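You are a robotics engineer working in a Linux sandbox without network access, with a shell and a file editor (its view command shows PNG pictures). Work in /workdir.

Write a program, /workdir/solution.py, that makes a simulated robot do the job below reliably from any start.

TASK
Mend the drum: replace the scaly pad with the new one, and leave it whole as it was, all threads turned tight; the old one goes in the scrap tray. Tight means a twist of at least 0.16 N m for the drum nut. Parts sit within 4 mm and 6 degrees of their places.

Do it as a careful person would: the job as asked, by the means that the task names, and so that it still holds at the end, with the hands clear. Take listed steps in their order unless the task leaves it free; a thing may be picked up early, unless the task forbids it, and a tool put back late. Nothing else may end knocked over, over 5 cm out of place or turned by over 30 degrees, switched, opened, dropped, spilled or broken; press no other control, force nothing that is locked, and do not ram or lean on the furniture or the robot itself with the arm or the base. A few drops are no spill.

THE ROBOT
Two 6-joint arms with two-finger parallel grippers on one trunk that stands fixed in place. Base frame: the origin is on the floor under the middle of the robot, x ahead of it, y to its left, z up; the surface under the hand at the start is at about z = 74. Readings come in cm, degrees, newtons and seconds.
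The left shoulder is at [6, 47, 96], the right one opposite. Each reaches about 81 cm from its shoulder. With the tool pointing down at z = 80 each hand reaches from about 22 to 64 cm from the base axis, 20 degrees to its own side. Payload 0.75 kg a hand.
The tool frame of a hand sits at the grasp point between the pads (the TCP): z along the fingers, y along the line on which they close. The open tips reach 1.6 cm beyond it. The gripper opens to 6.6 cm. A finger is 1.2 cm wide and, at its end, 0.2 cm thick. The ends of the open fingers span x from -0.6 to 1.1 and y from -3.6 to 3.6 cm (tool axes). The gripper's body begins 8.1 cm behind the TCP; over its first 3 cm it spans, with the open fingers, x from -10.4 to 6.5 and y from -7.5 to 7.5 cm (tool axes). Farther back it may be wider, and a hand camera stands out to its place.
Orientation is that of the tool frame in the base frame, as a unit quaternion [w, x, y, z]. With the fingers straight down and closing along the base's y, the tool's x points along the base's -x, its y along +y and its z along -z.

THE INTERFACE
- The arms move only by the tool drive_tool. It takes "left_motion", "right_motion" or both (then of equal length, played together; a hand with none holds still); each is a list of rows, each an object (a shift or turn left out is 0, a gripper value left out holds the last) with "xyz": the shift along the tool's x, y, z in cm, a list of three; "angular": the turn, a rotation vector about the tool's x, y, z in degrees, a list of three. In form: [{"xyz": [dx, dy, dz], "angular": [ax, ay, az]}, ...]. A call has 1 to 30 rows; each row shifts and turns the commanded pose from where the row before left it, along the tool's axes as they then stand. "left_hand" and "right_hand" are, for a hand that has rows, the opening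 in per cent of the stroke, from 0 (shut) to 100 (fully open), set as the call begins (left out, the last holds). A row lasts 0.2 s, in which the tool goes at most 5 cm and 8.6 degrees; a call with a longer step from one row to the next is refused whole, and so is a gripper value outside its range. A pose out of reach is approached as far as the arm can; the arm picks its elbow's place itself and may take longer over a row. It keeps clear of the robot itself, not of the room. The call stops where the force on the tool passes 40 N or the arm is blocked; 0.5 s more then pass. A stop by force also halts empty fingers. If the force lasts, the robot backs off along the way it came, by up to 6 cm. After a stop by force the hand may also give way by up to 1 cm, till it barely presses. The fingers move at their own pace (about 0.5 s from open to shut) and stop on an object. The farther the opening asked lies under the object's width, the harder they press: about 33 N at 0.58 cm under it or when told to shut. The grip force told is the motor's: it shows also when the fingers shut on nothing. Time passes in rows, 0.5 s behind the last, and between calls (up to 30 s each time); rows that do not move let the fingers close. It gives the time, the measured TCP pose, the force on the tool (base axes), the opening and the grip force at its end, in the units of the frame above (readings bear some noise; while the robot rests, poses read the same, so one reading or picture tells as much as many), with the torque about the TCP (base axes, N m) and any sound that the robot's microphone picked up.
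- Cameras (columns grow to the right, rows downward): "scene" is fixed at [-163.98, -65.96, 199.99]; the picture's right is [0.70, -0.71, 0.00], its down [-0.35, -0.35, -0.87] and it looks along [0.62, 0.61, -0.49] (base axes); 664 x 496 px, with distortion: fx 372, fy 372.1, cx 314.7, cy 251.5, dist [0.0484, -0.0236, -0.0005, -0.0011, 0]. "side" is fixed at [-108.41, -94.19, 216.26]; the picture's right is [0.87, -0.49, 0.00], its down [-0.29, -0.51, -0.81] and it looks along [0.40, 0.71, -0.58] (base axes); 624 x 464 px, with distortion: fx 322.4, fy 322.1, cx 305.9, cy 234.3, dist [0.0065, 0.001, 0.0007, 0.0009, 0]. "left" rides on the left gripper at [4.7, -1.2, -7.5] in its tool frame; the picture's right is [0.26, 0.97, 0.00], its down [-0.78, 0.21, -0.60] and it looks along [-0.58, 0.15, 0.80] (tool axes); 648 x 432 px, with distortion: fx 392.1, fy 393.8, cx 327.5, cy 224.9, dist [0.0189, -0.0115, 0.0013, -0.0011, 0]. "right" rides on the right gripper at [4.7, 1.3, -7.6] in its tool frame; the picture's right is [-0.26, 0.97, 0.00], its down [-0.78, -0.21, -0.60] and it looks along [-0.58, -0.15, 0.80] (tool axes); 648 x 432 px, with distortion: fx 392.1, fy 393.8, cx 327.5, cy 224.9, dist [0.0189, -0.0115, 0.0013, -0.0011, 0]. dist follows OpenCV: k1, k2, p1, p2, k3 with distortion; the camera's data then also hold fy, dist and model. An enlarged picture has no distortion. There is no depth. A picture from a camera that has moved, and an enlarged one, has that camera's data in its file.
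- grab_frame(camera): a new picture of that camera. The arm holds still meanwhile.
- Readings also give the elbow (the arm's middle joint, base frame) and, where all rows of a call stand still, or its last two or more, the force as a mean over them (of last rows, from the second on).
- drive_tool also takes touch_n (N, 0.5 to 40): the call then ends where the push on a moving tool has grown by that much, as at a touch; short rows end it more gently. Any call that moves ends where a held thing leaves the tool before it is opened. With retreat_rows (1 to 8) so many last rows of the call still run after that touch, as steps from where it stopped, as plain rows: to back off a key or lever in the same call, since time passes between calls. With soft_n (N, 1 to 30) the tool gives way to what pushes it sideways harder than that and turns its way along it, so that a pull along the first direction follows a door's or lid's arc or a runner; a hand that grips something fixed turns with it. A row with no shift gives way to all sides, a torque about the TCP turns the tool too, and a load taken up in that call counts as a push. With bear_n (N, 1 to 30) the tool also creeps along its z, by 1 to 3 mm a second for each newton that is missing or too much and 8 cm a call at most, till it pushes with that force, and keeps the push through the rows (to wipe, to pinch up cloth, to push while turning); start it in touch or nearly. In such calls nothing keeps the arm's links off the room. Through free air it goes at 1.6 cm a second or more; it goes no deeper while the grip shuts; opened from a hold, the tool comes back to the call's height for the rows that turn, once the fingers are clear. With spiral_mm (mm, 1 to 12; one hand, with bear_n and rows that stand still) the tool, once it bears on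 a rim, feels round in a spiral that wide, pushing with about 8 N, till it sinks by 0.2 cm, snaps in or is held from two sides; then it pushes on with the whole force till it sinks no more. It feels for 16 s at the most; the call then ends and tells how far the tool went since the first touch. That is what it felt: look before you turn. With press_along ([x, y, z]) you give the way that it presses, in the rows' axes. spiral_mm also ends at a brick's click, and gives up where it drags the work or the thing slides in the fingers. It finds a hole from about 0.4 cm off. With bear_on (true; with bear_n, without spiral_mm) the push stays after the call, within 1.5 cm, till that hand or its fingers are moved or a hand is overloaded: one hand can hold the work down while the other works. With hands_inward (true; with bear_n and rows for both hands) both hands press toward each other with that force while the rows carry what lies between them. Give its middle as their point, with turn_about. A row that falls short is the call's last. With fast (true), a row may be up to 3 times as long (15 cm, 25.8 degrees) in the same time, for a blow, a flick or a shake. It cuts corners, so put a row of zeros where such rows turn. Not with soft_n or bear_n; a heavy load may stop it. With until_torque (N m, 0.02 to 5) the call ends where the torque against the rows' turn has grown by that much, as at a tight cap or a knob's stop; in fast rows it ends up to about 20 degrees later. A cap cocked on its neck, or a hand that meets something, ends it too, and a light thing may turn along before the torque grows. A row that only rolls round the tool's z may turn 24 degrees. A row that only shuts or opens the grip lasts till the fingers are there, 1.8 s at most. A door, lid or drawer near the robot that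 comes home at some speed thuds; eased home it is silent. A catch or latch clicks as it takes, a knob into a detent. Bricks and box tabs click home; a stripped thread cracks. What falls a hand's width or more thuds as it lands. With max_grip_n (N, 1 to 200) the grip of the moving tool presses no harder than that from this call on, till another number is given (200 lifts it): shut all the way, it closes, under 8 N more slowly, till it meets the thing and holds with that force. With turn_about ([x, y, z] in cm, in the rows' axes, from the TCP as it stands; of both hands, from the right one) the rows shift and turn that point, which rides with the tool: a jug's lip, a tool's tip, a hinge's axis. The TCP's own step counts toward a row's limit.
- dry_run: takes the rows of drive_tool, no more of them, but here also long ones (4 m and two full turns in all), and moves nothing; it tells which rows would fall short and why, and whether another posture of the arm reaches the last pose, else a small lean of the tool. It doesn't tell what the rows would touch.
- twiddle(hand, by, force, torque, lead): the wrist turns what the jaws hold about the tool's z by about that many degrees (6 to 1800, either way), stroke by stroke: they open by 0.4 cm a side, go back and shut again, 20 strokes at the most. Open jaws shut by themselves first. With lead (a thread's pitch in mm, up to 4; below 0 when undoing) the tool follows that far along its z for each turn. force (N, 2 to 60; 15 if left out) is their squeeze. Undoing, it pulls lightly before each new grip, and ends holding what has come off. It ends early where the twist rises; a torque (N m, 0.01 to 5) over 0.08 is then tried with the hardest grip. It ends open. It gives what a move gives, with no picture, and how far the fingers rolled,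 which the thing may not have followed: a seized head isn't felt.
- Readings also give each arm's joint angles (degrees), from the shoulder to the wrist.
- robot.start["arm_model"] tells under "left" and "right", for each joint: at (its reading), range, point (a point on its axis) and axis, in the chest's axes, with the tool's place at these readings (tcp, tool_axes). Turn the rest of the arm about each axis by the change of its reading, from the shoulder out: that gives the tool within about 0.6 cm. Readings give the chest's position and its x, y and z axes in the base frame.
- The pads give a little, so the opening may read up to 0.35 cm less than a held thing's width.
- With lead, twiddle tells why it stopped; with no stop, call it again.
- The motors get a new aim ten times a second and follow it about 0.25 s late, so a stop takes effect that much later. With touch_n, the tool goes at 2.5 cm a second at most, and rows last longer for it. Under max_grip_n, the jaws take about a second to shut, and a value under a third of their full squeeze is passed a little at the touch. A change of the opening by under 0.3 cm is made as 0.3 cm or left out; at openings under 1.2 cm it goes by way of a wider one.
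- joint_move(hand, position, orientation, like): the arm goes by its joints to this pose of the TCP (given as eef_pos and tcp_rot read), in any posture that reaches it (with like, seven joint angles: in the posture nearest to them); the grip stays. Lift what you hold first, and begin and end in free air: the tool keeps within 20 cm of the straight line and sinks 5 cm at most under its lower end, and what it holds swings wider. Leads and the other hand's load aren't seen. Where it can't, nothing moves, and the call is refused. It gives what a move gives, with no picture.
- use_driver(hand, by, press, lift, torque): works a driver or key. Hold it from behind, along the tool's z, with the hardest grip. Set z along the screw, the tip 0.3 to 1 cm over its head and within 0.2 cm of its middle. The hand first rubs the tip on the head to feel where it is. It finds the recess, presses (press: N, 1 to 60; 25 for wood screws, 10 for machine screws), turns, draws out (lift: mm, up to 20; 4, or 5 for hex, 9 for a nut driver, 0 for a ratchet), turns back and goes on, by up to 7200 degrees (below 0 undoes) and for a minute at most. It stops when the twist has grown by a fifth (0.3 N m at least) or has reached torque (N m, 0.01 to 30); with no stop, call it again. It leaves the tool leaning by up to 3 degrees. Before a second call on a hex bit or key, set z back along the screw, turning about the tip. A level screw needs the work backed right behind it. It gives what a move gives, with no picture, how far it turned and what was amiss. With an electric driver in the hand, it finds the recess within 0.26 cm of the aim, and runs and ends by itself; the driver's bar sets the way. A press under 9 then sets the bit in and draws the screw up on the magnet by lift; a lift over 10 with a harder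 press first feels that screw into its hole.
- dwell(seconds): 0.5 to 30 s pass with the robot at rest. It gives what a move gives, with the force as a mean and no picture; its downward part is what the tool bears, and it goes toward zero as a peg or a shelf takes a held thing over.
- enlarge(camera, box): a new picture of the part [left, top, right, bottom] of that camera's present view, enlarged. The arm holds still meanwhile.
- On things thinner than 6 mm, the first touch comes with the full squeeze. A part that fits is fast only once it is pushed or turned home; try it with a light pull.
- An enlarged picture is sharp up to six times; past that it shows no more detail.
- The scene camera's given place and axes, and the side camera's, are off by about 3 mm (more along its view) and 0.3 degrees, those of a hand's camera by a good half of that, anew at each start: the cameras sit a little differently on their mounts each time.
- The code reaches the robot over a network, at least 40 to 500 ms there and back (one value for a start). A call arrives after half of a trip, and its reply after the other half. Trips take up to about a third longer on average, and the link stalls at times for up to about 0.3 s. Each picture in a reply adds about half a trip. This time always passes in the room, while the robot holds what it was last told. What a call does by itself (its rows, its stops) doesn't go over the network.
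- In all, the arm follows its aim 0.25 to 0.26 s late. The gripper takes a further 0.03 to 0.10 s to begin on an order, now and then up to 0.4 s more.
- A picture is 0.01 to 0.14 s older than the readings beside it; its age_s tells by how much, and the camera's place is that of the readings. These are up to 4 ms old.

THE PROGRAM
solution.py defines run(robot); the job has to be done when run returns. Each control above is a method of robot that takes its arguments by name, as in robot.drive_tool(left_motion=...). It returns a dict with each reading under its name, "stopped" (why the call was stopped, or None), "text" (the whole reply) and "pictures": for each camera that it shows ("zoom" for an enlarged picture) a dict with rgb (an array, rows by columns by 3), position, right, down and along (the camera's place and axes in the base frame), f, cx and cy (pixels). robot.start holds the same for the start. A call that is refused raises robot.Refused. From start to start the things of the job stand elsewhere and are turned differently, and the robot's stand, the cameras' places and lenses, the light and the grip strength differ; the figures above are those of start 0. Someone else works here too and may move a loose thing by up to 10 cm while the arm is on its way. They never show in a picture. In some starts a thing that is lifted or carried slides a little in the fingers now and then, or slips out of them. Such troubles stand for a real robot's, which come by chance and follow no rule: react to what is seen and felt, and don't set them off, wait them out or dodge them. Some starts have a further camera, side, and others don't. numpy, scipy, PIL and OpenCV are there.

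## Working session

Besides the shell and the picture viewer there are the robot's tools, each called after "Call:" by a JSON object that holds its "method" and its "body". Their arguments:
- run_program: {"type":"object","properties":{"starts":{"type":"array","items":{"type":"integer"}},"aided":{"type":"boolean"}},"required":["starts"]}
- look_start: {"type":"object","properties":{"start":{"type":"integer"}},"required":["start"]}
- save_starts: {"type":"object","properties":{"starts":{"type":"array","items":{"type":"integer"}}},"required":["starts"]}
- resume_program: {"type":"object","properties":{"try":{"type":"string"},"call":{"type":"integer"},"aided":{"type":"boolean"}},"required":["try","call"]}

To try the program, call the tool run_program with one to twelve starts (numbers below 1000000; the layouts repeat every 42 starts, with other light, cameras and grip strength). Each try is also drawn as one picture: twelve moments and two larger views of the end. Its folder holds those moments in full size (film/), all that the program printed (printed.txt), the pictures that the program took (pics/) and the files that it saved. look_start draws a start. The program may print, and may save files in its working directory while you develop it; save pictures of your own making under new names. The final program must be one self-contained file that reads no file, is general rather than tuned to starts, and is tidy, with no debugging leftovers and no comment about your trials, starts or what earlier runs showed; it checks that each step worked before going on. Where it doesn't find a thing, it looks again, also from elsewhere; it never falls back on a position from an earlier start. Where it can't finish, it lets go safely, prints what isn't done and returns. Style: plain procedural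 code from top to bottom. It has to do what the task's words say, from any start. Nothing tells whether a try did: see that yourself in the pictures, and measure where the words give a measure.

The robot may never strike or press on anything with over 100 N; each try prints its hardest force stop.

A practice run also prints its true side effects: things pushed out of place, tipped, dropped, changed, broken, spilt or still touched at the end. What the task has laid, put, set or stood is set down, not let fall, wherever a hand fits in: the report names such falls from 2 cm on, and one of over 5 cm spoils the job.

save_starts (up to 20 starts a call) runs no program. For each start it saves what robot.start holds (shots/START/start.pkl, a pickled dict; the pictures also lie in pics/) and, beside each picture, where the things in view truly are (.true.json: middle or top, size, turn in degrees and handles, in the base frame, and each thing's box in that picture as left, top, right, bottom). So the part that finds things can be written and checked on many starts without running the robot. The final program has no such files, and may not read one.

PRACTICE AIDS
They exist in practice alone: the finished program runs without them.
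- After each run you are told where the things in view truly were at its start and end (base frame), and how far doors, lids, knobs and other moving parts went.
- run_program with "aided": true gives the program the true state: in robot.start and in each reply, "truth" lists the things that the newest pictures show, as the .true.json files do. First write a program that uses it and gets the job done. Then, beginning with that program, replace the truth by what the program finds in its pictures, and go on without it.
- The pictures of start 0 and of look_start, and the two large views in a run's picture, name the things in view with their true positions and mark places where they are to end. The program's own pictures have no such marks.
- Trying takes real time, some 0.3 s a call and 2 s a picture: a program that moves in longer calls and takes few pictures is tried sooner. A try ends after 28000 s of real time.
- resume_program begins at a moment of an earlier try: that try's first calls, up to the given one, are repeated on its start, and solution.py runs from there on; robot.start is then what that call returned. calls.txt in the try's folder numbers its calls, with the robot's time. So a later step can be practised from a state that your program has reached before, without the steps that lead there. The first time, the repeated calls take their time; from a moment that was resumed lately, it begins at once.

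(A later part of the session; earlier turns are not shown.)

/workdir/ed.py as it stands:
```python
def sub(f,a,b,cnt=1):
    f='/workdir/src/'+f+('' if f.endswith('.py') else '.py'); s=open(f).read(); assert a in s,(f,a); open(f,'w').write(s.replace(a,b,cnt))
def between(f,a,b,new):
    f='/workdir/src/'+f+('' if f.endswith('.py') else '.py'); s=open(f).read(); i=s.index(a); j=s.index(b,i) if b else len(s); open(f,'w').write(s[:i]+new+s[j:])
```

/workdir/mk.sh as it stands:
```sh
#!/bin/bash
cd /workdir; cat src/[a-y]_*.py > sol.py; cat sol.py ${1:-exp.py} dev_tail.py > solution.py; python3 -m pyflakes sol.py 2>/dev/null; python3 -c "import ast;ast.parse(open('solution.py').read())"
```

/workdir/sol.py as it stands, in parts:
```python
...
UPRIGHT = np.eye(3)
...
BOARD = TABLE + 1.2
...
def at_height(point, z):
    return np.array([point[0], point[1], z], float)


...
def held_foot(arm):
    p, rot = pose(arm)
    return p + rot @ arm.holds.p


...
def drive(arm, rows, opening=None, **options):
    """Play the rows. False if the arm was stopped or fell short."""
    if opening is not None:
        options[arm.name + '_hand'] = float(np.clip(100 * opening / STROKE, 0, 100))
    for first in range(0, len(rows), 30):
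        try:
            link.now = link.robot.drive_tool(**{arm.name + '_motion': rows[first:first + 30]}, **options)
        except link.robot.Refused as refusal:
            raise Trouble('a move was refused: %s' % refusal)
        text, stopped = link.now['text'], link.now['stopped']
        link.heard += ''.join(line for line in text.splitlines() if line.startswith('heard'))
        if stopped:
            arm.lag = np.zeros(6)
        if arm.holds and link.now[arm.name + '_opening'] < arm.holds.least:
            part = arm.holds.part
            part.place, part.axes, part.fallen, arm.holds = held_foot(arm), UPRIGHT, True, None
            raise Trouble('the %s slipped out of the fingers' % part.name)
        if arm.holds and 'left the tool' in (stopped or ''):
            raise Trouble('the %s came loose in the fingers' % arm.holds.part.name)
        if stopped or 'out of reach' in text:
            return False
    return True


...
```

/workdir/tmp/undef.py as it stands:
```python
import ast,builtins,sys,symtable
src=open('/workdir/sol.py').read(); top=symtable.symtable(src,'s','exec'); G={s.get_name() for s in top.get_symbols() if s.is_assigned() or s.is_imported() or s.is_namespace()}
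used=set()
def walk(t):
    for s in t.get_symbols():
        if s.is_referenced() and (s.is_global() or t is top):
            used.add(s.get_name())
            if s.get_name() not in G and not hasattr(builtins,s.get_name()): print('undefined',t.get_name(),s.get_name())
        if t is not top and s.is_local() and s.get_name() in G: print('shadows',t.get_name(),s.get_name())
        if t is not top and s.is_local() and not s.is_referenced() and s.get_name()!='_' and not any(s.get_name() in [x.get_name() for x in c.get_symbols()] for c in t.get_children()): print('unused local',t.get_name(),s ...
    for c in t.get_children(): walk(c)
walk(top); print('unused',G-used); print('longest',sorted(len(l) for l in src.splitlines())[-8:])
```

```bash
cd /workdir; cp -r src old/src_065; python3 - <<'E'
from ed import *
sub('b_arm',"""            part.place, part.axes, part.fallen, arm.holds = held_foot(arm), UPRIGHT, True, None
""","""            part.place, part.axes, part.fallen, arm.holds = at_height(held_foot(arm), BOARD), UPRIGHT, True, None
""")
E
grep -n "\.place" src/*.py | grep -v "^src/f_parts\|^src/g_fallen" | cut -c1-170; ./mk.sh; python3 tmp/undef.py | grep undefined; cat src/c_eye.py
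```

```text
src/b_arm.py:116:            part.place, part.axes, part.fallen, arm.holds = at_height(held_foot(arm), BOARD), UPRIGHT, True, None
src/e_survey.py:30:        room *= (places[..., 0] > 31) & (away > 28) & (away < 50) & (np.linalg.norm((places - PAD.place)[..., :2], axis=2) > 18)
src/e_survey.py:33:                taken = other.home if other.home is not None and off_axle(arm, other.place) < 4 else other.place
src/i_pads.py:59:    fits = [fit([view], pad, pad.place + shift, pad.axes, ON_DRUM, (12, 9, 6, 4, 3, 2)) for shift in ROUND_ABOUT[:12]]
src/i_pads.py:77:    middle = pad.place + 6 * pad.axes[:, 2]
src/i_pads.py:95:        moved = np.linalg.norm(found.p + 6 * axes[:, 2] - pad.place - 6 * pad.axes[:, 2])
src/i_pads.py:97:        pad.place, pad.axes, pad.missed = found.p, axes, pad.missed and moved < 1
src/i_pads.py:127:    ends = [(pad.place, pad.axes), (pad.place + 12 * pad.axes[:, 2], pad.axes @ UPTURNED)]
src/i_pads.py:145:                    pad.place, pad.axes = foot, axes
src/i_pads.py:153:    p, rot, axis = pad.place + pad.axes @ offset, pad.axes @ rot, pad.axes[:, 2]
src/i_pads.py:160:    if off_axle(arm, pad.place) > 6 and not pad.missed:
src/i_pads.py:161:        pad.missed = fit([blurred(look(arm))], pad, pad.place, pad.axes, ON_TABLE, (6, 4, 3, 2)).support < .7
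src/i_pads.py:167:    width = grip(arm, 0, pad.squeeze if off_axle(arm, pad.place) < 6 else 9 if usual else 25)
src/i_pads.py:168:    arm.holds = SimpleNamespace(part=pad, p=rot.T @ (pad.place - p), rot=rot.T @ pad.axes, least=.5,
src/i_pads.py:178:    pad.place, pad.axes, arm.holds = held_foot(arm), rot @ arm.holds.rot, None
src/i_pads.py:227:    return pad.axes is UPRIGHT and np.linalg.norm(pad.place - place) < leeway and abs(pad.place[2] - place[2]) < 1.5
src/i_pads.py:250:        ready = stands_at(PAD, PAD.home, 12) and off_axle(arm, PAD.place) > 12.5
src/j_job.py:7:    wheel = off_axle(arm, part.place) < 4 and see_on_axle(arm, part)
src/j_job.py:93:        PAD.place = PAD.home = search(arm, PAD, at_height(arm.drum + [0, 25, 0], BOARD), 22, ON_TABLE).p
src/j_job.py:109:        part.place = on_axle(worker, part.seat)


# ---------------------------------------------------------------- pictures

def camera_axes(picture):
    return Rotation.from_matrix(np.stack([picture['right'], picture['down'], picture['along']], 1)).as_matrix()


def project(view, points):
    local = (points - view.eye) @ view.axes
    depth = np.maximum(local[..., 2], .5)
    x, y = local[..., 0] / depth, local[..., 1] / depth
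    k1, k2, p1, p2, k3 = view.dist
    r2 = np.minimum(x * x + y * y, 1.5)
    gain = 1 + r2 * (k1 + r2 * (k2 + r2 * k3))
    x, y = x * gain + 2 * p1 * x * y + p2 * (r2 + 2 * x * x), y * gain + p1 * (r2 + 2 * y * y) + 2 * p2 * x * y
    return np.stack([x, y], -1) * view.focal + view.centre


def new_view(picture, eye, axes):
    image = 16 * np.sqrt(picture['rgb'].astype(np.float32))
    slope = np.linalg.norm(cv2.Sobel(cv2.GaussianBlur(image, (0, 0), 1.), cv2.CV_32F, 1, 0) / 8, axis=2)
    covered = np.ones(image.shape[:2], np.uint8)
    covered[3:-3, 3:-3] = 0
    return SimpleNamespace(image=image, grain=max(.5, float(np.median(slope))), covered=covered, eye=eye, axes=axes,
                           focal=np.array([picture['f'], picture.get('fy', picture['f'])]),
                           centre=np.array([picture['cx'], picture['cy']]), dist=picture.get('dist', np.zeros(5)))


def cover(view, points, margin):
    """Mark the part of the picture that lies behind a convex body."""
    hull = cv2.convexHull(np.clip(project(view, points), -5000, 5000).astype(np.int32))
    cv2.fillConvexPoly(view.covered, hull, 1)
    cv2.polylines(view.covered, [hull], True, 1, 2 * margin)


def finger_edges(arm):
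    closed = (STROKE - link.now[arm.name + '_opening']) / 2
    return (FINGERS + np.array([[[0, closed, 0]], [[0, -closed, 0]]])) * [1, -arm.side, 1]


def view_of(arm, picture):
    p, rot = pose(arm)
    view = new_view(picture, p + rot @ arm.eye, rot @ arm.eye_axes)
    view.q, view.tcp, view.rot = joints(arm), p, rot
    for finger in finger_edges(arm):
        ends = [finger[1] + 3.5 * (finger[0] - finger[1]), finger[2] + 2.6 * (finger[3] - finger[2])]
        cover(view, p + np.vstack([finger, ends]) @ rot.T, 4)
    return view


def look(arm):
    return view_of(arm, link.robot.grab_frame(camera=arm.name)['pictures'][arm.name])


def blurred(view):
    """The view at a third of its size, for things that are too near to match their model to the pixel."""
    small = SimpleNamespace(**vars(view))
    small.image = cv2.resize(view.image, None, fx=1 / 3, fy=1 / 3, interpolation=cv2.INTER_AREA)
    small.covered = np.uint8(cv2.resize(255 * view.covered, small.image.shape[1::-1], interpolation=cv2.INTER_AREA) > 0)
    small.focal, small.centre = view.focal / 3, (view.centre - 1) / 3
    return small


def zoom(arm, view, point, radius):
    """An enlarged view of what lies within radius of a point."""
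    half = radius * view.focal[0] / np.linalg.norm(point - view.eye) * np.array([1.5, 1])
    middle = np.clip(project(view, point), half, view.image.shape[1::-1] - half)
    box = np.r_[middle - half, middle + half].astype(int).tolist()
    return view_of(arm, link.robot.enlarge(camera=arm.name, box=box)['pictures']['zoom'])


def sample(image, pixels, mode=cv2.INTER_LINEAR):
    pixels = pixels.astype(np.float32)
    return cv2.remap(image, pixels[..., 0], pixels[..., 1], mode, borderMode=cv2.BORDER_REPLICATE)


def find_edges(view, points, tangents, window):
    """Look for an edge across each model point. Gives how far off it is (pixels), how clear it is,
    and how that distance changes as the point moves."""
    pixels = project(view, points)
    along = project(view, points + .01 * tangents) - pixels
    along /= np.linalg.norm(along, axis=1)[:, None] + 1e-12
    normal = along[:, ::-1] * [1, -1]
    rate = np.stack([((project(view, points + .01 * e) - pixels) * normal).sum(1) * 100 for e in np.eye(3)], 1)
    steps = np.arange(-window - 2, window + 2.01, .5)
    lines = pixels[:, None] + steps[None, :, None] * normal[:, None]
    profile = sum(sample(view.image, lines + shift * along[:, None]) for shift in (-1.5, 0, 1.5)) / 3
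    slope = 2 * np.linalg.norm(gaussian_filter1d(profile, 1.6, axis=1, order=1), axis=2)
    peak = np.zeros(slope.shape, bool)
    peak[:, 3:-3] = (slope[:, 3:-3] >= slope[:, 2:-4]) & (slope[:, 3:-3] > slope[:, 4:-2])
    peak &= sample(view.covered, lines, cv2.INTER_NEAREST) == 0
    score = peak * np.minimum(slope, 12 * view.grain + .2 * slope) * np.exp(-.5 * (steps / (.7 * window)) ** 2)
    row, best = np.arange(len(points)), np.clip(score.argmax(1), 1, len(steps) - 2)
    before, top, after = slope[row, best - 1], slope[row, best], slope[row, best + 1]
    distance = steps[best] + .25 * np.clip((before - after) / np.minimum(before - 2 * top + after, -1e-6), -1, 1)
    return distance, peak[row, best] * top / view.grain, rate


def robust_step(rates, distances, weights, scale, stiffness, pull):
    """Least-squares step in which outliers count for little; stiffness draws it toward pull."""
    x = np.zeros(rates.shape[1])
    for spread in (2 * scale, 1.5 * scale, scale, scale, scale, scale):
        w = weights / (1 + ((rates @ x - distances) / spread) ** 2) / max(scale, 1) ** 2
        x = np.linalg.solve(rates.T @ (w[:, None] * rates) + stiffness, rates.T @ (w * distances) + stiffness @ pull)
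    return x


def calibrate_camera(arm, picture):
    """Find the camera's place on the hand from the edges of the open fingers. False if they aren't found."""
    arm.eye_axes = read_pose(arm)[1].T @ camera_axes(picture)
    mount = MOUNT * [1, -arm.side, 1]
    view = new_view(picture, mount, arm.eye_axes)
    points, tangents = [], []
    for finger in finger_edges(arm):
        for a, b, count, end in zip(finger[:-1], finger[1:], (12, 6, 12), (.12, .2, .12)):
            points += [a + t * (b - a) for t in np.linspace(end, 1 - end, count)]
            tangents += [b - a] * count
    best = -1
    for seed in np.vstack([np.zeros(3), .35 * np.eye(3), -.35 * np.eye(3)]):
        view.eye = mount + seed
        for window in (20, 16, 10, 5, 3):
            distance, clear, rate = find_edges(view, np.array(points), np.array(tangents), window)
            view.eye = view.eye + robust_step(-rate, distance, 1. * (clear > 3), window / 5, 2 * np.eye(3), mount - view.eye)
        support = np.mean((np.abs(distance) < 1) & (clear > 3))
        if support > best:
            best, arm.eye = support, view.eye
        if best > .9:
            break
    return best > .65


def find_fingers(arm):
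    """Calibrate the hand's camera, against further backgrounds if the fingers don't stand out."""
    p, rot = pose(arm)
    for swing in (20, -20, 40, -40, 0):
        if calibrate_camera(arm, link.robot.grab_frame(camera=arm.name)['pictures'][arm.name]):
            return
        reach(arm, p, turn(swing * UP) @ rot, opening=STROKE)
    raise Trouble('the fingers of the %s hand are not seen' % arm.name)


# ---------------------------------------------------------------- finding round parts

def circle(x, y, radius, z, count):
    angles = np.linspace(0, 2 * np.pi, count, endpoint=False)
    outward = np.stack([np.cos(angles), np.sin(angles), np.zeros(count)], 1)
    return radius * outward + [x, y, z], outward


def rims(part):
    return np.vstack([circle(0, 0, radius, z, 24)[0] for radius, low, high in part.solids for z in (low, high)])


def hidden(points, eye, solids):
    """Which of the points lie behind or inside one of the cylinders."""
    ray = eye - points
    a, b = (ray[:, :2] ** 2).sum(1), (points[:, :2] * ray[:, :2]).sum(1)
    result = np.zeros(len(points), bool)
    for radius, low, high in solids:
        square = b * b - a * ((points[:, :2] ** 2).sum(1) - (radius - .03) ** 2)
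        root = np.sqrt(np.maximum(square, 0))
        t0, t1 = (low + .02 - points[:, 2]) / ray[:, 2], (high - .02 - points[:, 2]) / ray[:, 2]
        enter = np.maximum(np.maximum((-b - root) / a, np.minimum(t0, t1)), 0)
        leave = np.minimum(np.minimum((-b + root) / a, np.maximum(t0, t1)), 1)
        result |= (square > 0) & (enter < leave)
    return result


def outline(shape, eye, focal):
    """Points and tangents along the edges of a shape that can be seen from eye."""
    per_cm = .18 * focal / np.linalg.norm(eye - [0, 0, shape.solids[0][2]])
    points, tangents = [], []
    arcs = [(ring, 0) for ring in shape.rings]
    for radius, low, high in shape.solids:
        if (0, 0, radius, high) not in shape.rings:
            arcs.append(((0, 0, radius, high), -1 if eye[2] > high else 1))
        if (0, 0, radius, low) not in shape.rings:
            arcs.append(((0, 0, radius, low), 1 if eye[2] > low else -1))
        count = int((high - low) * per_cm * np.hypot(*eye[:2]) / np.linalg.norm(eye - [0, 0, high]))
        if count > 1 and np.hypot(*eye[:2]) > 1.3 * radius:
            for side in (-1, 1):
                angle = np.degrees(np.arctan2(eye[1], eye[0]) + side * np.arccos(radius / np.hypot(*eye[:2])))
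                points.append(radius * heading(angle) + np.linspace(low, high, count + 2)[1:-1, None] * UP)
                tangents.append(np.tile(UP, (count, 1)))
    for ring, half in arcs:
        rim, outward = circle(*ring, int(np.clip(2 * np.pi * ring[2] * per_cm, 12, 130)))
        keep = half * ((eye - rim) * outward).sum(1) >= 0
        points.append(rim[keep])
        tangents.append(np.cross(UP, outward[keep]))
    points, tangents = np.vstack(points), np.vstack(tangents)
    keep = ~hidden(points, eye, shape.solids + getattr(shape, 'screens', []))
    return points[keep], tangents[keep]


def measure(view, shape, p, rot, window):
    points, tangents = outline(shape, np.linalg.solve(rot, view.eye - p), view.focal[0])
    points, tangents = points @ rot.T, tangents @ rot.T
    keep = sample(view.covered, project(view, p + points)[None], cv2.INTER_NEAREST)[0] == 0
    if not keep.any():
        return np.zeros(0), np.zeros(0), np.zeros((0, 6)), len(keep)
    distance, clear, rate = find_edges(view, p + points[keep], tangents[keep], window)
    return distance, clear, np.hstack([rate, np.radians(np.cross(points[keep], rate))]), len(keep)


def fit(views, shape, p, rot=UPRIGHT, play=ON_TABLE, windows=(8, 5, 3, 2)):
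    """Draw a shape onto the edges in the views. play tells how far it may be off along, and turned
    about, the camera's level direction of sight, its side and the vertical. The result holds the
    shape's foot and axes, the share of its outline that is in view, and the share of that on edges."""
    side = np.cross(UP, views[0].rot[:, 1])
    frame = np.kron(np.eye(2), turn([0, 0, np.degrees(np.arctan2(side[1], side[0]))]))
    stiffness = frame @ np.diag(.6 / np.array(play) ** 2) @ frame.T
    total = np.zeros(6)
    for window in tuple(windows) + (None,):
        distance, clear, rate, count = zip(*[measure(view, shape, p, rot, window or 4) for view in views])
        distance, clear, rate = np.concatenate(distance), np.concatenate(clear), np.vstack(rate)
        if window:
            x = robust_step(rate, distance, np.clip((clear - 2) / 3, 0, 1), window / 4, stiffness, -total)
            p, rot, total = p + x[:3], turn(x[3:]) @ rot, total + x
    on_edge = (np.abs(distance) < 1) & (clear > 3)
    return SimpleNamespace(p=p, rot=rot, seen=len(distance) / sum(count), support=on_edge.sum() / max(len(distance), 20),
                           merit=2 * on_edge.sum() - len(distance))


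def best_of(fits):
    return max(fits, key=lambda found: found.merit)


def fit_wheel(view, shape, foot, play, windows):
    """Fit the wheel by its rim, turn it till its holes match those in the picture, then fit the whole shape."""
    level = play if play is UNKNOWN else play[:3] + (.05, .05, 10)
    rim = fit([view], SimpleNamespace(solids=shape.solids[:1], rings=[]), foot, UPRIGHT, level, windows)
    holes = SimpleNamespace(solids=shape.solids[:1], rings=HOLES, screens=shape.solids + getattr(shape, 'screens', []))
    scores = []
    for angle in range(0, 60, 3):
        distance, clear = measure(view, holes, rim.p, rim.rot @ turn([0, 0, angle]), 4)[:2]
        scores.append((np.clip(clear - 2, 0, 6) * np.exp(-distance ** 2 / 8)).sum())
    found = fit([view], holes, rim.p, rim.rot @ turn([0, 0, 3 * np.argmax(scores)]), level, (6, 4))
    return fit([view], shape, found.p, found.rot, play, (4, 3, 2, 2))


def plan(view, centre, half, cell):
    """The picture as a map of the level plane through centre: places, colours and what isn't covered."""
    steps = np.arange(-half, half + cell / 2, cell)
    places = centre + np.stack(np.meshgrid(steps, steps, [0], indexing='xy'), -1)[:, :, 0]
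    pixels = project(view, places)
    blur = .4 * cell * view.focal[0] / np.linalg.norm(centre - view.eye)
    return (places, sample(cv2.GaussianBlur(view.image, (0, 0), max(blur, .5)), pixels),
            sample(view.covered, pixels, cv2.INTER_NEAREST) == 0)


def tint(colours):
    return 2 * np.log((colours[..., [0, 2]] + 4) / (colours[..., 1:2] + 4))


def spot(view, part, foot, radius):
    """The likeliest places of a part's foot within radius of foot, by its round face and its colour."""
    size, height = part.face
    cell = size / 10
    places, colours, free = plan(view, foot + height * UP, radius + 1.4 * size, cell)
    gx, gy = cv2.Sobel(colours, cv2.CV_32F, 1, 0) / 8, cv2.Sobel(colours, cv2.CV_32F, 0, 1) / 8
    inner = cv2.erode(free.astype(np.float32), np.ones((3, 3)))
    weight = inner / ((gx * gx + gy * gy).sum(2) + (4 * view.grain) ** 2)
    x, y = np.meshgrid(np.arange(-13., 14), np.arange(-13., 14))
    ring = np.exp(-.5 * (np.hypot(x, y) - 10) ** 2) / (x * x + y * y + 1e-9)

    def gather(image, kernel):
        return cv2.filter2D(image.astype(np.float32), -1, kernel, borderType=cv2.BORDER_CONSTANT)

    whole = ring * (x * x + y * y)
    edge = gather((gx * gx - gy * gy).sum(2) * weight, ring * (x * x - y * y))
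    edge += gather(2 * (gx * gy).sum(2) * weight, ring * 2 * x * y)
    edge /= .7 * gather(inner, whole) + .3 * whole.sum()
    disc = 1. * (np.hypot(x, y) < 9.3) * (np.hypot(x, y) >= 10 * part.bore / size)
    alike = np.exp(-.5 * ((tint(colours) - part.tint) ** 2).sum(2) / .22 ** 2)
    score = edge * gather(alike * free, disc) / (.7 * gather(free, disc) + .3 * disc.sum())
    score *= np.linalg.norm(places[..., :2] - foot[:2], axis=2) <= radius
    peaks = (score == cv2.dilate(score, np.ones((7, 7)))) & (score > max(.03, .5 * score.max()))
    return (places[peaks] - height * UP)[np.argsort(-score[peaks])[:3]]


def locate(view, part, foot, radius, play=ON_TABLE, shape=None):
    """Find an upright part whose foot is within radius of the given place, or give None."""
    shape = shape or part
    pixels = part.face[0] * view.focal[0] / np.linalg.norm(foot + part.face[1] * UP - view.eye)
    windows = [w for w in (20, 14, 9, 6, 4) if w < max(pixels / 6, 5)]
    best = None
    for rise in (0, -.6, .6):
        for place in spot(view, part, foot + rise * max(play[2], .6) * UP, radius):
            if part is WHEEL:
                found = fit_wheel(view, shape, place, play, windows)
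            else:
                found = fit([view], shape, place, UPRIGHT, play, windows + [3, 2])
            if found.seen > .3 and found.support > (best.support if best else FAIR):
                best = found
        if best and best.support > GOOD:
            break
    return best


def refit(view, shape, p, rot, play, shifts):
    """Fit a shape where it is expected, and if that is poor, also from each of the shifted places."""
    best = fit([view], shape, p, rot, play, (6, 4, 3, 2))
    if best.support < GOOD:
        for shift in shifts:
            found = fit([view], shape, p + shift, rot, play, (5, 3, 2))
            if found.seen > .3 and found.support > best.support + .02:
                best = found
    return best if best.support > FAIR else None


def has_colour(view, part, foot):
    """Whether the picture shows a part's colour where that part would be if it stood at foot."""
    size, height = part.face
    face = foot + circle(0, 0, .6 * size + .4 * part.bore, height / 2, 24)[0]
    return np.mean(np.linalg.norm(tint(sample(view.image, project(view, face)[None])) - part.tint, axis=2) < .42) > .7


def stack(seated, loose):
    """The wheel, the axle and the seated parts as one shape. Loose parts only hide what lies behind them."""
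    shape = SimpleNamespace(solids=list(WHEEL.solids), rings=list(WHEEL.rings), screens=[])
    for part in seated:
        rise = part.seat - WHEEL.seat
        shape.solids += [(radius, low + rise, high + rise) for radius, low, high in part.solids]
        shape.rings += [(x, y, radius, z + rise) for x, y, radius, z in part.rings[:1]]
    for part in loose:
        rise = part.seat - WHEEL.seat
        shape.screens.append((part.face[0] + .2, rise, rise + part.face[1] + (NUT_RUN if part is NUT else .2)))
    if BUSH not in seated:
        shape.solids.append((.3, PIN_TOP - 1.6 - WHEEL.seat, PIN_TOP - .1 - WHEEL.seat))
    return shape
```

Call:
{"method": "run_program", "body": {"starts": [147,148,149,150,151,152,153,154,155,156,157,158], "aided": true}}

```text
start 147: the program ran to its end; ended at 912 s after 680 calls; force stops 0; side effects: none; picture: runs/066_start147/film.png
truly, at the start (base frame, cm): new pad middle [41.4, 22.7, 81.2], turned 39.0 degrees; end wheel middle [36.5, 4.0, 90.0], turned -90.0 degrees; thrust collar middle [36.5, 4.0, 91.9], turned -90.0 degrees; drum nut middle [36.5, 4.0, 93.1], turned -90.0 degrees; axle bush middle [36.5, 4.0, 95.0], turned -90.0 degrees; scaly pad middle [36.5, 4.0, 83.4], turned -90.0 degrees; scrap top [36.0, -22.5, 75.6], turned -90.0 degrees; drum cage middle [36.5, 4.0, 85.5], turned -90.0 degrees; drum kit board middle [32.0, 4.0, 75.5], turned -90.0 degrees; scrap tray middle [36.0, -22.5, 76.9], turned -90.0 degrees
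truly, at the end (base frame, cm): new pad middle [36.4, 3.9, 83.4], turned 31.0 degrees; end wheel middle [36.5, 4.0, 90.0], turned -87.0 degrees; thrust collar middle [36.5, 4.0, 91.9], turned -87.0 degrees; drum nut middle [36.5, 4.0, 93.1], turned -34.0 degrees; axle bush middle [36.5, 4.0, 95.0], turned -90.0 degrees; scaly pad middle [35.7, -22.7, 81.6], turned -88.0 degrees; scrap top [36.0, -22.5, 75.6], turned -90.0 degrees; scrap tray middle [36.0, -22.5, 76.9], turned -90.0 degrees; drum leaflet middle [66.4, -25.4, 87.3], turned -108.0 degrees; drum cage middle [36.5, 4.0, 85.5], turned -93.0 degrees
The drum is mended.
calls 680 clock 912.1 cpu 16

start 148: the program ran to its end; ended at 934 s after 694 calls; force stops 0; side effects: none; picture: runs/066_start148/film.png
truly, at the start (base frame, cm): new pad middle [40.6, 25.6, 81.2], turned -96.0 degrees; end wheel middle [36.5, -6.0, 90.0], turned -90.0 degrees; thrust collar middle [36.5, -6.0, 91.9], turned -90.0 degrees; drum nut middle [36.5, -6.0, 93.1], turned -90.0 degrees; axle bush middle [36.5, -6.0, 95.0], turned -90.0 degrees; scaly pad middle [36.5, -6.0, 83.4], turned -90.0 degrees; scrap top [36.0, -32.5, 75.6], turned -90.0 degrees; drum cage middle [36.5, -6.0, 85.5], turned -90.0 degrees; scrap tray middle [36.0, -32.5, 76.9], turned -90.0 degrees; drum kit board middle [32.0, -6.0, 75.5], turned -90.0 degrees; drum leaflet middle [61.8, -39.2, 87.3], turned -96.0 degrees
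truly, at the end (base frame, cm): new pad middle [36.5, -6.0, 83.4], turned -96.0 degrees; end wheel middle [36.5, -6.0, 90.0], turned -92.0 degrees; drum nut middle [36.5, -6.0, 93.1], turned 19.0 degrees; axle bush middle [36.5, -6.0, 95.0], turned -89.0 degrees; scaly pad middle [35.8, -32.5, 81.6], turned -89.0 degrees; scrap top [36.0, -32.5, 75.6], turned -90.0 degrees; scrap tray middle [36.0, -32.5, 76.9], turned -90.0 degrees; drum leaflet middle [61.8, -39.2, 87.3], turned -96.0 degrees; drum cage middle [36.5, -6.0, 85.5], turned -92.0 degrees
The drum is mended.
calls 694 clock 934.4 cpu 16

start 149: the program ran to its end; ended at 1101 s after 741 calls; force stops 0; side effects: none; picture: runs/066_start149/film.png
truly, at the start (base frame, cm): new pad middle [36.1, 35.7, 81.2], turned -34.0 degrees; end wheel middle [41.5, 4.0, 90.0], turned -90.0 degrees; thrust collar middle [41.5, 4.0, 91.9], turned -90.0 degrees; drum nut middle [41.5, 4.0, 93.1], turned -90.0 degrees; axle bush middle [41.5, 4.0, 95.0], turned -90.0 degrees; scaly pad middle [41.5, 4.0, 83.4], turned -90.0 degrees; scrap top [41.0, -22.5, 75.6], turned -90.0 degrees; drum cage middle [41.5, 4.0, 85.5], turned -90.0 degrees; drum kit board middle [37.0, 4.0, 75.5], turned -90.0 degrees; scrap tray middle [41.0, -22.5, 76.9], turned -90.0 degrees
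truly, at the end (base frame, cm): new pad middle [41.4, 3.9, 83.4], turned -38.0 degrees; end wheel middle [41.5, 4.0, 90.0], turned -91.0 degrees; thrust collar middle [41.5, 4.0, 91.9], turned -91.0 degrees; drum nut middle [41.5, 4.0, 93.1], turned -26.0 degrees; axle bush middle [41.5, 4.0, 95.0], turned -86.0 degrees; scaly pad middle [41.3, -22.5, 81.6], turned -90.0 degrees; scrap top [41.0, -22.5, 75.6], turned -90.0 degrees; scrap tray middle [41.0, -22.5, 76.9], turned -90.0 degrees; drum cage middle [41.5, 4.0, 85.5], turned -92.0 degrees
The drum is mended.
calls 741 clock 1100.6 cpu 20

start 150: the program ran to its end; ended at 1197 s after 841 calls; force stops 0; side effects: none; picture: runs/066_start150/film.png
truly, at the start (base frame, cm): new pad middle [36.3, 24.4, 81.2], turned -46.0 degrees; end wheel middle [41.5, 4.0, 90.0], turned -90.0 degrees; thrust collar middle [41.5, 4.0, 91.9], turned -90.0 degrees; drum nut middle [41.5, 4.0, 93.1], turned -90.0 degrees; axle bush middle [41.5, 4.0, 95.0], turned -90.0 degrees; scaly pad middle [41.5, 4.0, 83.4], turned -90.0 degrees; scrap top [41.0, -22.5, 75.6], turned -90.0 degrees; drum cage middle [41.5, 4.0, 85.5], turned -90.0 degrees; drum kit board middle [37.0, 4.0, 75.5], turned -90.0 degrees; scrap tray middle [41.0, -22.5, 76.9], turned -90.0 degrees
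truly, at the end (base frame, cm): new pad middle [41.5, 3.8, 83.4], turned -55.0 degrees; end wheel middle [41.6, 3.9, 90.0], turned -80.0 degrees; thrust collar middle [41.6, 3.9, 91.9], turned -87.0 degrees; drum nut middle [41.7, 3.8, 93.1], turned 146.0 degrees; axle bush middle [41.7, 3.8, 95.0], turned -91.0 degrees; scaly pad middle [41.7, -22.2, 81.6], turned -93.0 degrees; scrap top [41.1, -22.6, 75.6], turned -90.0 degrees; scrap tray middle [41.1, -22.6, 76.9], turned -90.0 degrees; drum cage middle [41.7, 3.8, 85.5], turned -92.0 degrees
Mishap: the drum nut slipped out of the fingers
Mishap: the drum nut slipped out of the fingers
Mishap: the drum nut slipped out of the fingers
Mishap: the new pad came loose in the fingers
Mishap: the end wheel slipped out of the fingers
The drum is mended.
calls 841 clock 1196.7 cpu 21

start 151: the program ran to its end; ended at 1240 s after 744 calls; force stops 0; side effects: none; picture: runs/066_start151/film.png
truly, at the start (base frame, cm): new pad middle [43.6, 9.9, 81.2], turned 10.0 degrees; end wheel middle [36.5, -6.0, 90.0], turned -90.0 degrees; thrust collar middle [36.5, -6.0, 91.9], turned -90.0 degrees; drum nut middle [36.5, -6.0, 93.1], turned -90.0 degrees; axle bush middle [36.5, -6.0, 95.0], turned -90.0 degrees; scaly pad middle [36.5, -6.0, 83.4], turned -90.0 degrees; scrap top [36.0, -32.5, 75.6], turned -90.0 degrees; drum cage middle [36.5, -6.0, 85.5], turned -90.0 degrees; drum kit board middle [32.0, -6.0, 75.5], turned -90.0 degrees; scrap tray middle [36.0, -32.5, 76.9], turned -90.0 degrees; drum leaflet middle [64.8, -31.3, 87.3], turned -94.0 degrees
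truly, at the end (base frame, cm): new pad middle [36.5, -6.0, 83.4], turned 47.0 degrees; end wheel middle [36.5, -6.0, 90.0], turned -93.0 degrees; scaly pad middle [36.2, -32.4, 81.6], turned -88.0 degrees; scrap top [36.0, -32.5, 75.6], turned -90.0 degrees; scrap tray middle [36.0, -32.5, 76.9], turned -90.0 degrees; drum leaflet middle [64.8, -31.3, 87.3], turned -94.0 degrees; drum cage middle [36.5, -6.0, 85.5], turned -93.0 degrees
Mishap: the new pad came loose in the fingers
Mishap: the new pad came loose in the fingers
Mishap: the new pad came loose in the fingers
The drum is mended.
calls 744 clock 1240.0 cpu 30

start 152: the program ran to its end; ended at 1185 s after 741 calls; force stops 0; side effects: none; picture: runs/066_start152/film.png
truly, at the start (base frame, cm): new pad middle [46.8, 26.1, 81.2], turned 96.0 degrees; end wheel middle [46.5, 9.0, 90.0], turned -90.0 degrees; thrust collar middle [46.5, 9.0, 91.9], turned -90.0 degrees; drum nut middle [46.5, 9.0, 93.1], turned -90.0 degrees; axle bush middle [46.5, 9.0, 95.0], turned -90.0 degrees; scaly pad middle [46.5, 9.0, 83.4], turned -90.0 degrees; scrap top [46.0, -17.5, 75.6], turned -90.0 degrees; drum cage middle [46.5, 9.0, 85.5], turned -90.0 degrees; drum kit board middle [42.0, 9.0, 75.5], turned -90.0 degrees; scrap tray middle [46.0, -17.5, 76.9], turned -90.0 degrees
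truly, at the end (base frame, cm): new pad middle [46.4, 8.9, 83.4], turned 88.0 degrees; end wheel middle [46.5, 8.9, 90.0], turned -83.0 degrees; thrust collar middle [46.5, 8.9, 91.9], turned -83.0 degrees; drum nut middle [46.5, 9.0, 93.1], turned 22.0 degrees; axle bush middle [46.5, 9.0, 95.0], turned -89.0 degrees; scaly pad middle [47.3, -17.2, 81.6], turned -98.0 degrees; scrap top [46.0, -17.5, 75.6], turned -90.0 degrees; scrap tray middle [46.0, -17.5, 76.9], turned -90.0 degrees; drum cage middle [46.5, 9.0, 85.5], turned -92.0 degrees
The drum is mended.
calls 741 clock 1184.7 cpu 17

start 153: the program ran to its end; ended at 1008 s after 750 calls; force stops 0; side effects: none; picture: runs/066_start153/film.png
truly, at the start (base frame, cm): new pad middle [36.0, 32.3, 81.2], turned 16.0 degrees; end wheel middle [41.5, 4.0, 90.0], turned -90.0 degrees; drum nut middle [41.5, 4.0, 93.1], turned -90.0 degrees; scaly pad middle [41.5, 4.0, 83.4], turned -90.0 degrees; scrap top [41.0, -22.5, 75.6], turned -90.0 degrees; drum cage middle [41.5, 4.0, 85.5], turned -90.0 degrees; drum kit board middle [37.0, 4.0, 75.5], turned -90.0 degrees; scrap tray middle [41.0, -22.5, 76.9], turned -90.0 degrees
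truly, at the end (base frame, cm): new pad middle [41.5, 3.9, 83.4], turned 13.0 degrees; end wheel middle [41.6, 4.0, 90.0], turned -89.0 degrees; drum nut middle [41.5, 4.0, 93.1], turned 21.0 degrees; axle bush middle [41.5, 4.0, 95.0], turned -91.0 degrees; scaly pad middle [41.7, -22.2, 81.6], turned -89.0 degrees; scrap top [41.0, -22.5, 75.6], turned -90.0 degrees; scrap tray middle [41.0, -22.5, 76.9], turned -90.0 degrees; drum cage middle [41.5, 4.0, 85.5], turned -93.0 degrees
The drum is mended.
calls 750 clock 1007.6 cpu 16

start 154: the program ran to its end; ended at 1227 s after 733 calls; force stops 0; side effects: none; picture: runs/066_start154/film.png
truly, at the start (base frame, cm): new pad middle [36.1, 30.4, 81.2], turned 113.0 degrees; end wheel middle [36.5, -1.0, 90.0], turned -90.0 degrees; scaly pad middle [36.5, -1.0, 83.4], turned -90.0 degrees; scrap top [36.0, -27.5, 75.6], turned -90.0 degrees; drum cage middle [36.5, -1.0, 85.5], turned -90.0 degrees; drum kit board middle [32.0, -1.0, 75.5], turned -90.0 degrees; scrap tray middle [36.0, -27.5, 76.9], turned -90.0 degrees
truly, at the end (base frame, cm): new pad middle [36.6, -1.0, 83.4], turned 114.0 degrees; end wheel middle [36.5, -0.9, 90.0], turned -91.0 degrees; axle bush middle [36.5, -1.0, 95.0], turned -90.0 degrees; scaly pad middle [35.9, -27.5, 81.6], turned -91.0 degrees; scrap top [36.0, -27.5, 75.6], turned -90.0 degrees; scrap tray middle [36.0, -27.5, 76.9], turned -90.0 degrees; drum leaflet middle [65.3, -23.5, 87.3], turned -84.0 degrees
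The drum is mended.
calls 733 clock 1227.2 cpu 17

start 155: the program ran to its end; ended at 921 s after 717 calls; force stops 0; side effects: none; picture: runs/066_start155/film.png
truly, at the start (base frame, cm): new pad middle [45.7, 36.6, 81.2], turned 144.0 degrees; end wheel middle [41.5, 4.0, 90.0], turned -90.0 degrees; drum nut middle [41.5, 4.0, 93.1], turned -90.0 degrees; scaly pad middle [41.5, 4.0, 83.4], turned -90.0 degrees; scrap top [41.0, -22.5, 75.6], turned -90.0 degrees; drum cage middle [41.5, 4.0, 85.5], turned -90.0 degrees; drum kit board middle [37.0, 4.0, 75.5], turned -90.0 degrees; scrap tray middle [41.0, -22.5, 76.9], turned -90.0 degrees
truly, at the end (base frame, cm): new pad middle [41.6, 3.9, 83.4], turned 143.0 degrees; end wheel middle [41.6, 4.0, 90.0], turned -90.0 degrees; drum nut middle [41.5, 4.0, 93.1], turned -9.0 degrees; axle bush middle [41.5, 4.0, 95.0], turned -92.0 degrees; scaly pad middle [41.2, -22.1, 81.6], turned -92.0 degrees; scrap top [41.0, -22.5, 75.6], turned -90.0 degrees; scrap tray middle [41.0, -22.5, 76.9], turned -90.0 degrees; drum cage middle [41.5, 4.0, 85.5], turned -93.0 degrees
The drum is mended.
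calls 717 clock 921.1 cpu 17

start 156: the program ran to its end; ended at 1128 s after 751 calls; force stops 0; side effects: none; picture: runs/066_start156/film.png
truly, at the start (base frame, cm): new pad middle [40.6, 21.8, 81.2], turned 179.0 degrees; end wheel middle [41.5, 4.0, 90.0], turned -90.0 degrees; thrust collar middle [41.5, 4.0, 91.9], turned -90.0 degrees; drum nut middle [41.5, 4.0, 93.1], turned -90.0 degrees; axle bush middle [41.5, 4.0, 95.0], turned -90.0 degrees; scaly pad middle [41.5, 4.0, 83.4], turned -90.0 degrees; scrap top [41.0, -22.5, 75.6], turned -90.0 degrees; drum cage middle [41.5, 4.0, 85.5], turned -90.0 degrees; drum kit board middle [37.0, 4.0, 75.5], turned -90.0 degrees; scrap tray middle [41.0, -22.5, 76.9], turned -90.0 degrees
truly, at the end (base frame, cm): new pad middle [41.5, 3.8, 83.4], turned 179.0 degrees; end wheel middle [41.5, 4.0, 90.0], turned -82.0 degrees; thrust collar middle [41.5, 4.0, 91.9], turned -84.0 degrees; drum nut middle [41.5, 4.0, 93.1], turned 159.0 degrees; axle bush middle [41.5, 4.0, 95.0], turned -90.0 degrees; scaly pad middle [41.5, -22.3, 81.6], turned -90.0 degrees; scrap tray middle [41.0, -22.5, 76.9], turned -90.0 degrees; drum leaflet middle [69.8, -27.0, 87.3], turned -90.0 degrees; drum cage middle [41.5, 4.0, 85.5], turned -92.0 degrees
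Mishap: the drum nut slipped out of the fingers
Mishap: the drum nut slipped out of the fingers
The drum is mended.
calls 751 clock 1128.0 cpu 17

start 157: the program ran to its end; ended at 911 s after 717 calls; force stops 0; side effects: none; picture: runs/066_start157/film.png
truly, at the start (base frame, cm): new pad middle [38.8, 37.6, 81.2], turned -143.0 degrees; end wheel middle [36.5, 9.0, 90.0], turned -90.0 degrees; thrust collar middle [36.5, 9.0, 91.9], turned -90.0 degrees; drum nut middle [36.5, 9.0, 93.1], turned -90.0 degrees; scaly pad middle [36.5, 9.0, 83.4], turned -90.0 degrees; scrap top [36.0, -17.5, 75.6], turned -90.0 degrees; drum cage middle [36.5, 9.0, 85.5], turned -90.0 degrees; drum kit board middle [32.0, 9.0, 75.5], turned -90.0 degrees; scrap tray middle [36.0, -17.5, 76.9], turned -90.0 degrees
truly, at the end (base frame, cm): new pad middle [36.4, 9.1, 83.4], turned -148.0 degrees; end wheel middle [36.4, 9.0, 90.0], turned -83.0 degrees; thrust collar middle [36.4, 9.0, 91.9], turned -62.0 degrees; drum nut middle [36.5, 9.0, 93.1], turned 17.0 degrees; axle bush middle [36.5, 9.0, 95.0], turned -94.0 degrees; scaly pad middle [35.9, -18.0, 81.6], turned -87.0 degrees; scrap top [36.0, -17.5, 75.6], turned -90.0 degrees; scrap tray middle [36.0, -17.5, 76.9], turned -90.0 degrees; drum cage middle [36.5, 9.0, 85.5], turned -93.0 degrees; drum kit board middle [32.0, 9.0, 75.5], turned -90.0 degrees
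Mishap: the scaly pad came loose in the fingers
Mishap: the scaly pad slipped out of the fingers
Mishap: the drum nut slipped out of the fingers
The drum is mended.
calls 717 clock 911.0 cpu 26

start 158: the program ran to its end; ended at 929 s after 700 calls; force stops 0; side effects: none; picture: runs/066_start158/film.png
truly, at the start (base frame, cm): new pad middle [41.6, 12.2, 81.2], turned 79.0 degrees; end wheel middle [36.5, -6.0, 90.0], turned -90.0 degrees; thrust collar middle [36.5, -6.0, 91.9], turned -90.0 degrees; drum nut middle [36.5, -6.0, 93.1], turned -90.0 degrees; axle bush middle [36.5, -6.0, 95.0], turned -90.0 degrees; scaly pad middle [36.5, -6.0, 83.4], turned -90.0 degrees; scrap top [36.0, -32.5, 75.6], turned -90.0 degrees; drum cage middle [36.5, -6.0, 85.5], turned -90.0 degrees; scrap tray middle [36.0, -32.5, 76.9], turned -90.0 degrees; drum kit board middle [32.0, -6.0, 75.5], turned -90.0 degrees; drum leaflet middle [66.1, -31.6, 87.3], turned -80.0 degrees
truly, at the end (base frame, cm): new pad middle [36.4, -6.0, 83.4], turned 74.0 degrees; end wheel middle [36.5, -5.9, 90.0], turned -94.0 degrees; drum nut middle [36.5, -6.0, 93.1], turned -9.0 degrees; axle bush middle [36.5, -6.0, 95.0], turned -89.0 degrees; scaly pad middle [35.8, -32.5, 81.6], turned -88.0 degrees; scrap top [36.0, -32.5, 75.6], turned -90.0 degrees; scrap tray middle [36.0, -32.5, 76.9], turned -90.0 degrees; drum leaflet middle [66.1, -31.6, 87.3], turned -80.0 degrees; drum cage middle [36.5, -6.0, 85.5], turned -92.0 degrees
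The drum is mended.
calls 700 clock 929.3 cpu 17
```

```bash
cd /workdir; for d in runs/066_*; do echo -n "$d: "; grep -B4 "turn_tight.*True" $d/notes.txt | grep " roll " | sed -E 's/.*twist ([-0-9.]+).*/\1/' | tr '\n' ' '; echo -n " | "; grep -o "heard[^']*" $d/notes.txt | sed -E 's/[0-9.]+//g' | cut -c1-40 | sort | uniq -c | tr '\n' ';'; echo; done; python3 tmp/slips.py 066
```

```text
runs/066_start147: 0.27 0.32 0.37  |       1 heard: pop;      1 heard: snap;
runs/066_start148: 0.15 0.34 0.35  |       1 heard: pop;      1 heard: snap;
runs/066_start149: 0.19 0.25 0.24 0.34  |       1 heard: pop;      1 heard: snap;
runs/066_start150: 0.28 0.29 0.34  |       1 heard: pop;      1 heard: snap;      1 heard: thud;
runs/066_start151: 0.20 0.26 0.33  |       1 heard: pop;      1 heard: snap;
runs/066_start152: -0.01 0.36 0.39  |       1 heard: pop;      1 heard: snap;
runs/066_start153: 0.20 0.23 0.31 0.34  |       1 heard: pop;      1 heard: snap;
runs/066_start154: 0.22 0.28 0.30 0.36  |       1 heard: pop;      1 heard: snap;
runs/066_start155: 0.24 0.29 0.32 0.31  |       1 heard: pop;      1 heard: snap;
runs/066_start156: 0.22 0.27 0.30 0.31  |       1 heard: pop;      1 heard: snap;
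runs/066_start157: 0.22 0.29 0.33 0.33  |       1 heard: pop;      1 heard: snap;      1 heard: thud;
runs/066_start158: 0.27 0.36  |       1 heard: pop;      1 heard: snap;
066_start150 OK  159 drum nut ['park', 'unscrew'] rows 13 ['8'] [41.  5. 95.] -> ([41.7, 3.8, 93.9], 0) 2
066_start150 OK  179 drum nut ['park', 'unscrew'] rows 13 ['5'] [43.  6. 95.] -> ([41.6, 3.8, 93.9], 0) 2
066_start150 OK  200 drum nut ['park', 'unscrew'] rows 13 ['6'] [43.  6. 95.] -> ([41.6, 3.8, 93.9], 0) 3
066_start150 OK  509 end wheel ['put_on', 'thread_on'] rows 7 ['6'] [49. 54. 97.] -> ([49.8, 53.8, 75.4], 0) 1
066_start156 OK  163 drum nut ['park', 'unscrew'] rows 13 ['6'] [43.  5. 95.] -> ([41.5, 4.0, 93.9], 0) 2
066_start156 OK  186 drum nut ['park', 'unscrew'] rows 13 ['6'] [42.  5. 95.] -> ([41.5, 4.0, 93.9], 0) 2
066_start157 OK  267 scaly pad ['raise_pad', 'slide'] rows 3 [] [41.  6. 95.] -> ([36.4, 8.9, 83.4], 0) 5
066_start157 OK  456 drum nut ['put_on', 'thread_on'] rows 8 ['8'] [ 34.  66. 100.] -> ([34.1, 65.9, 74.7], 0) 0
```

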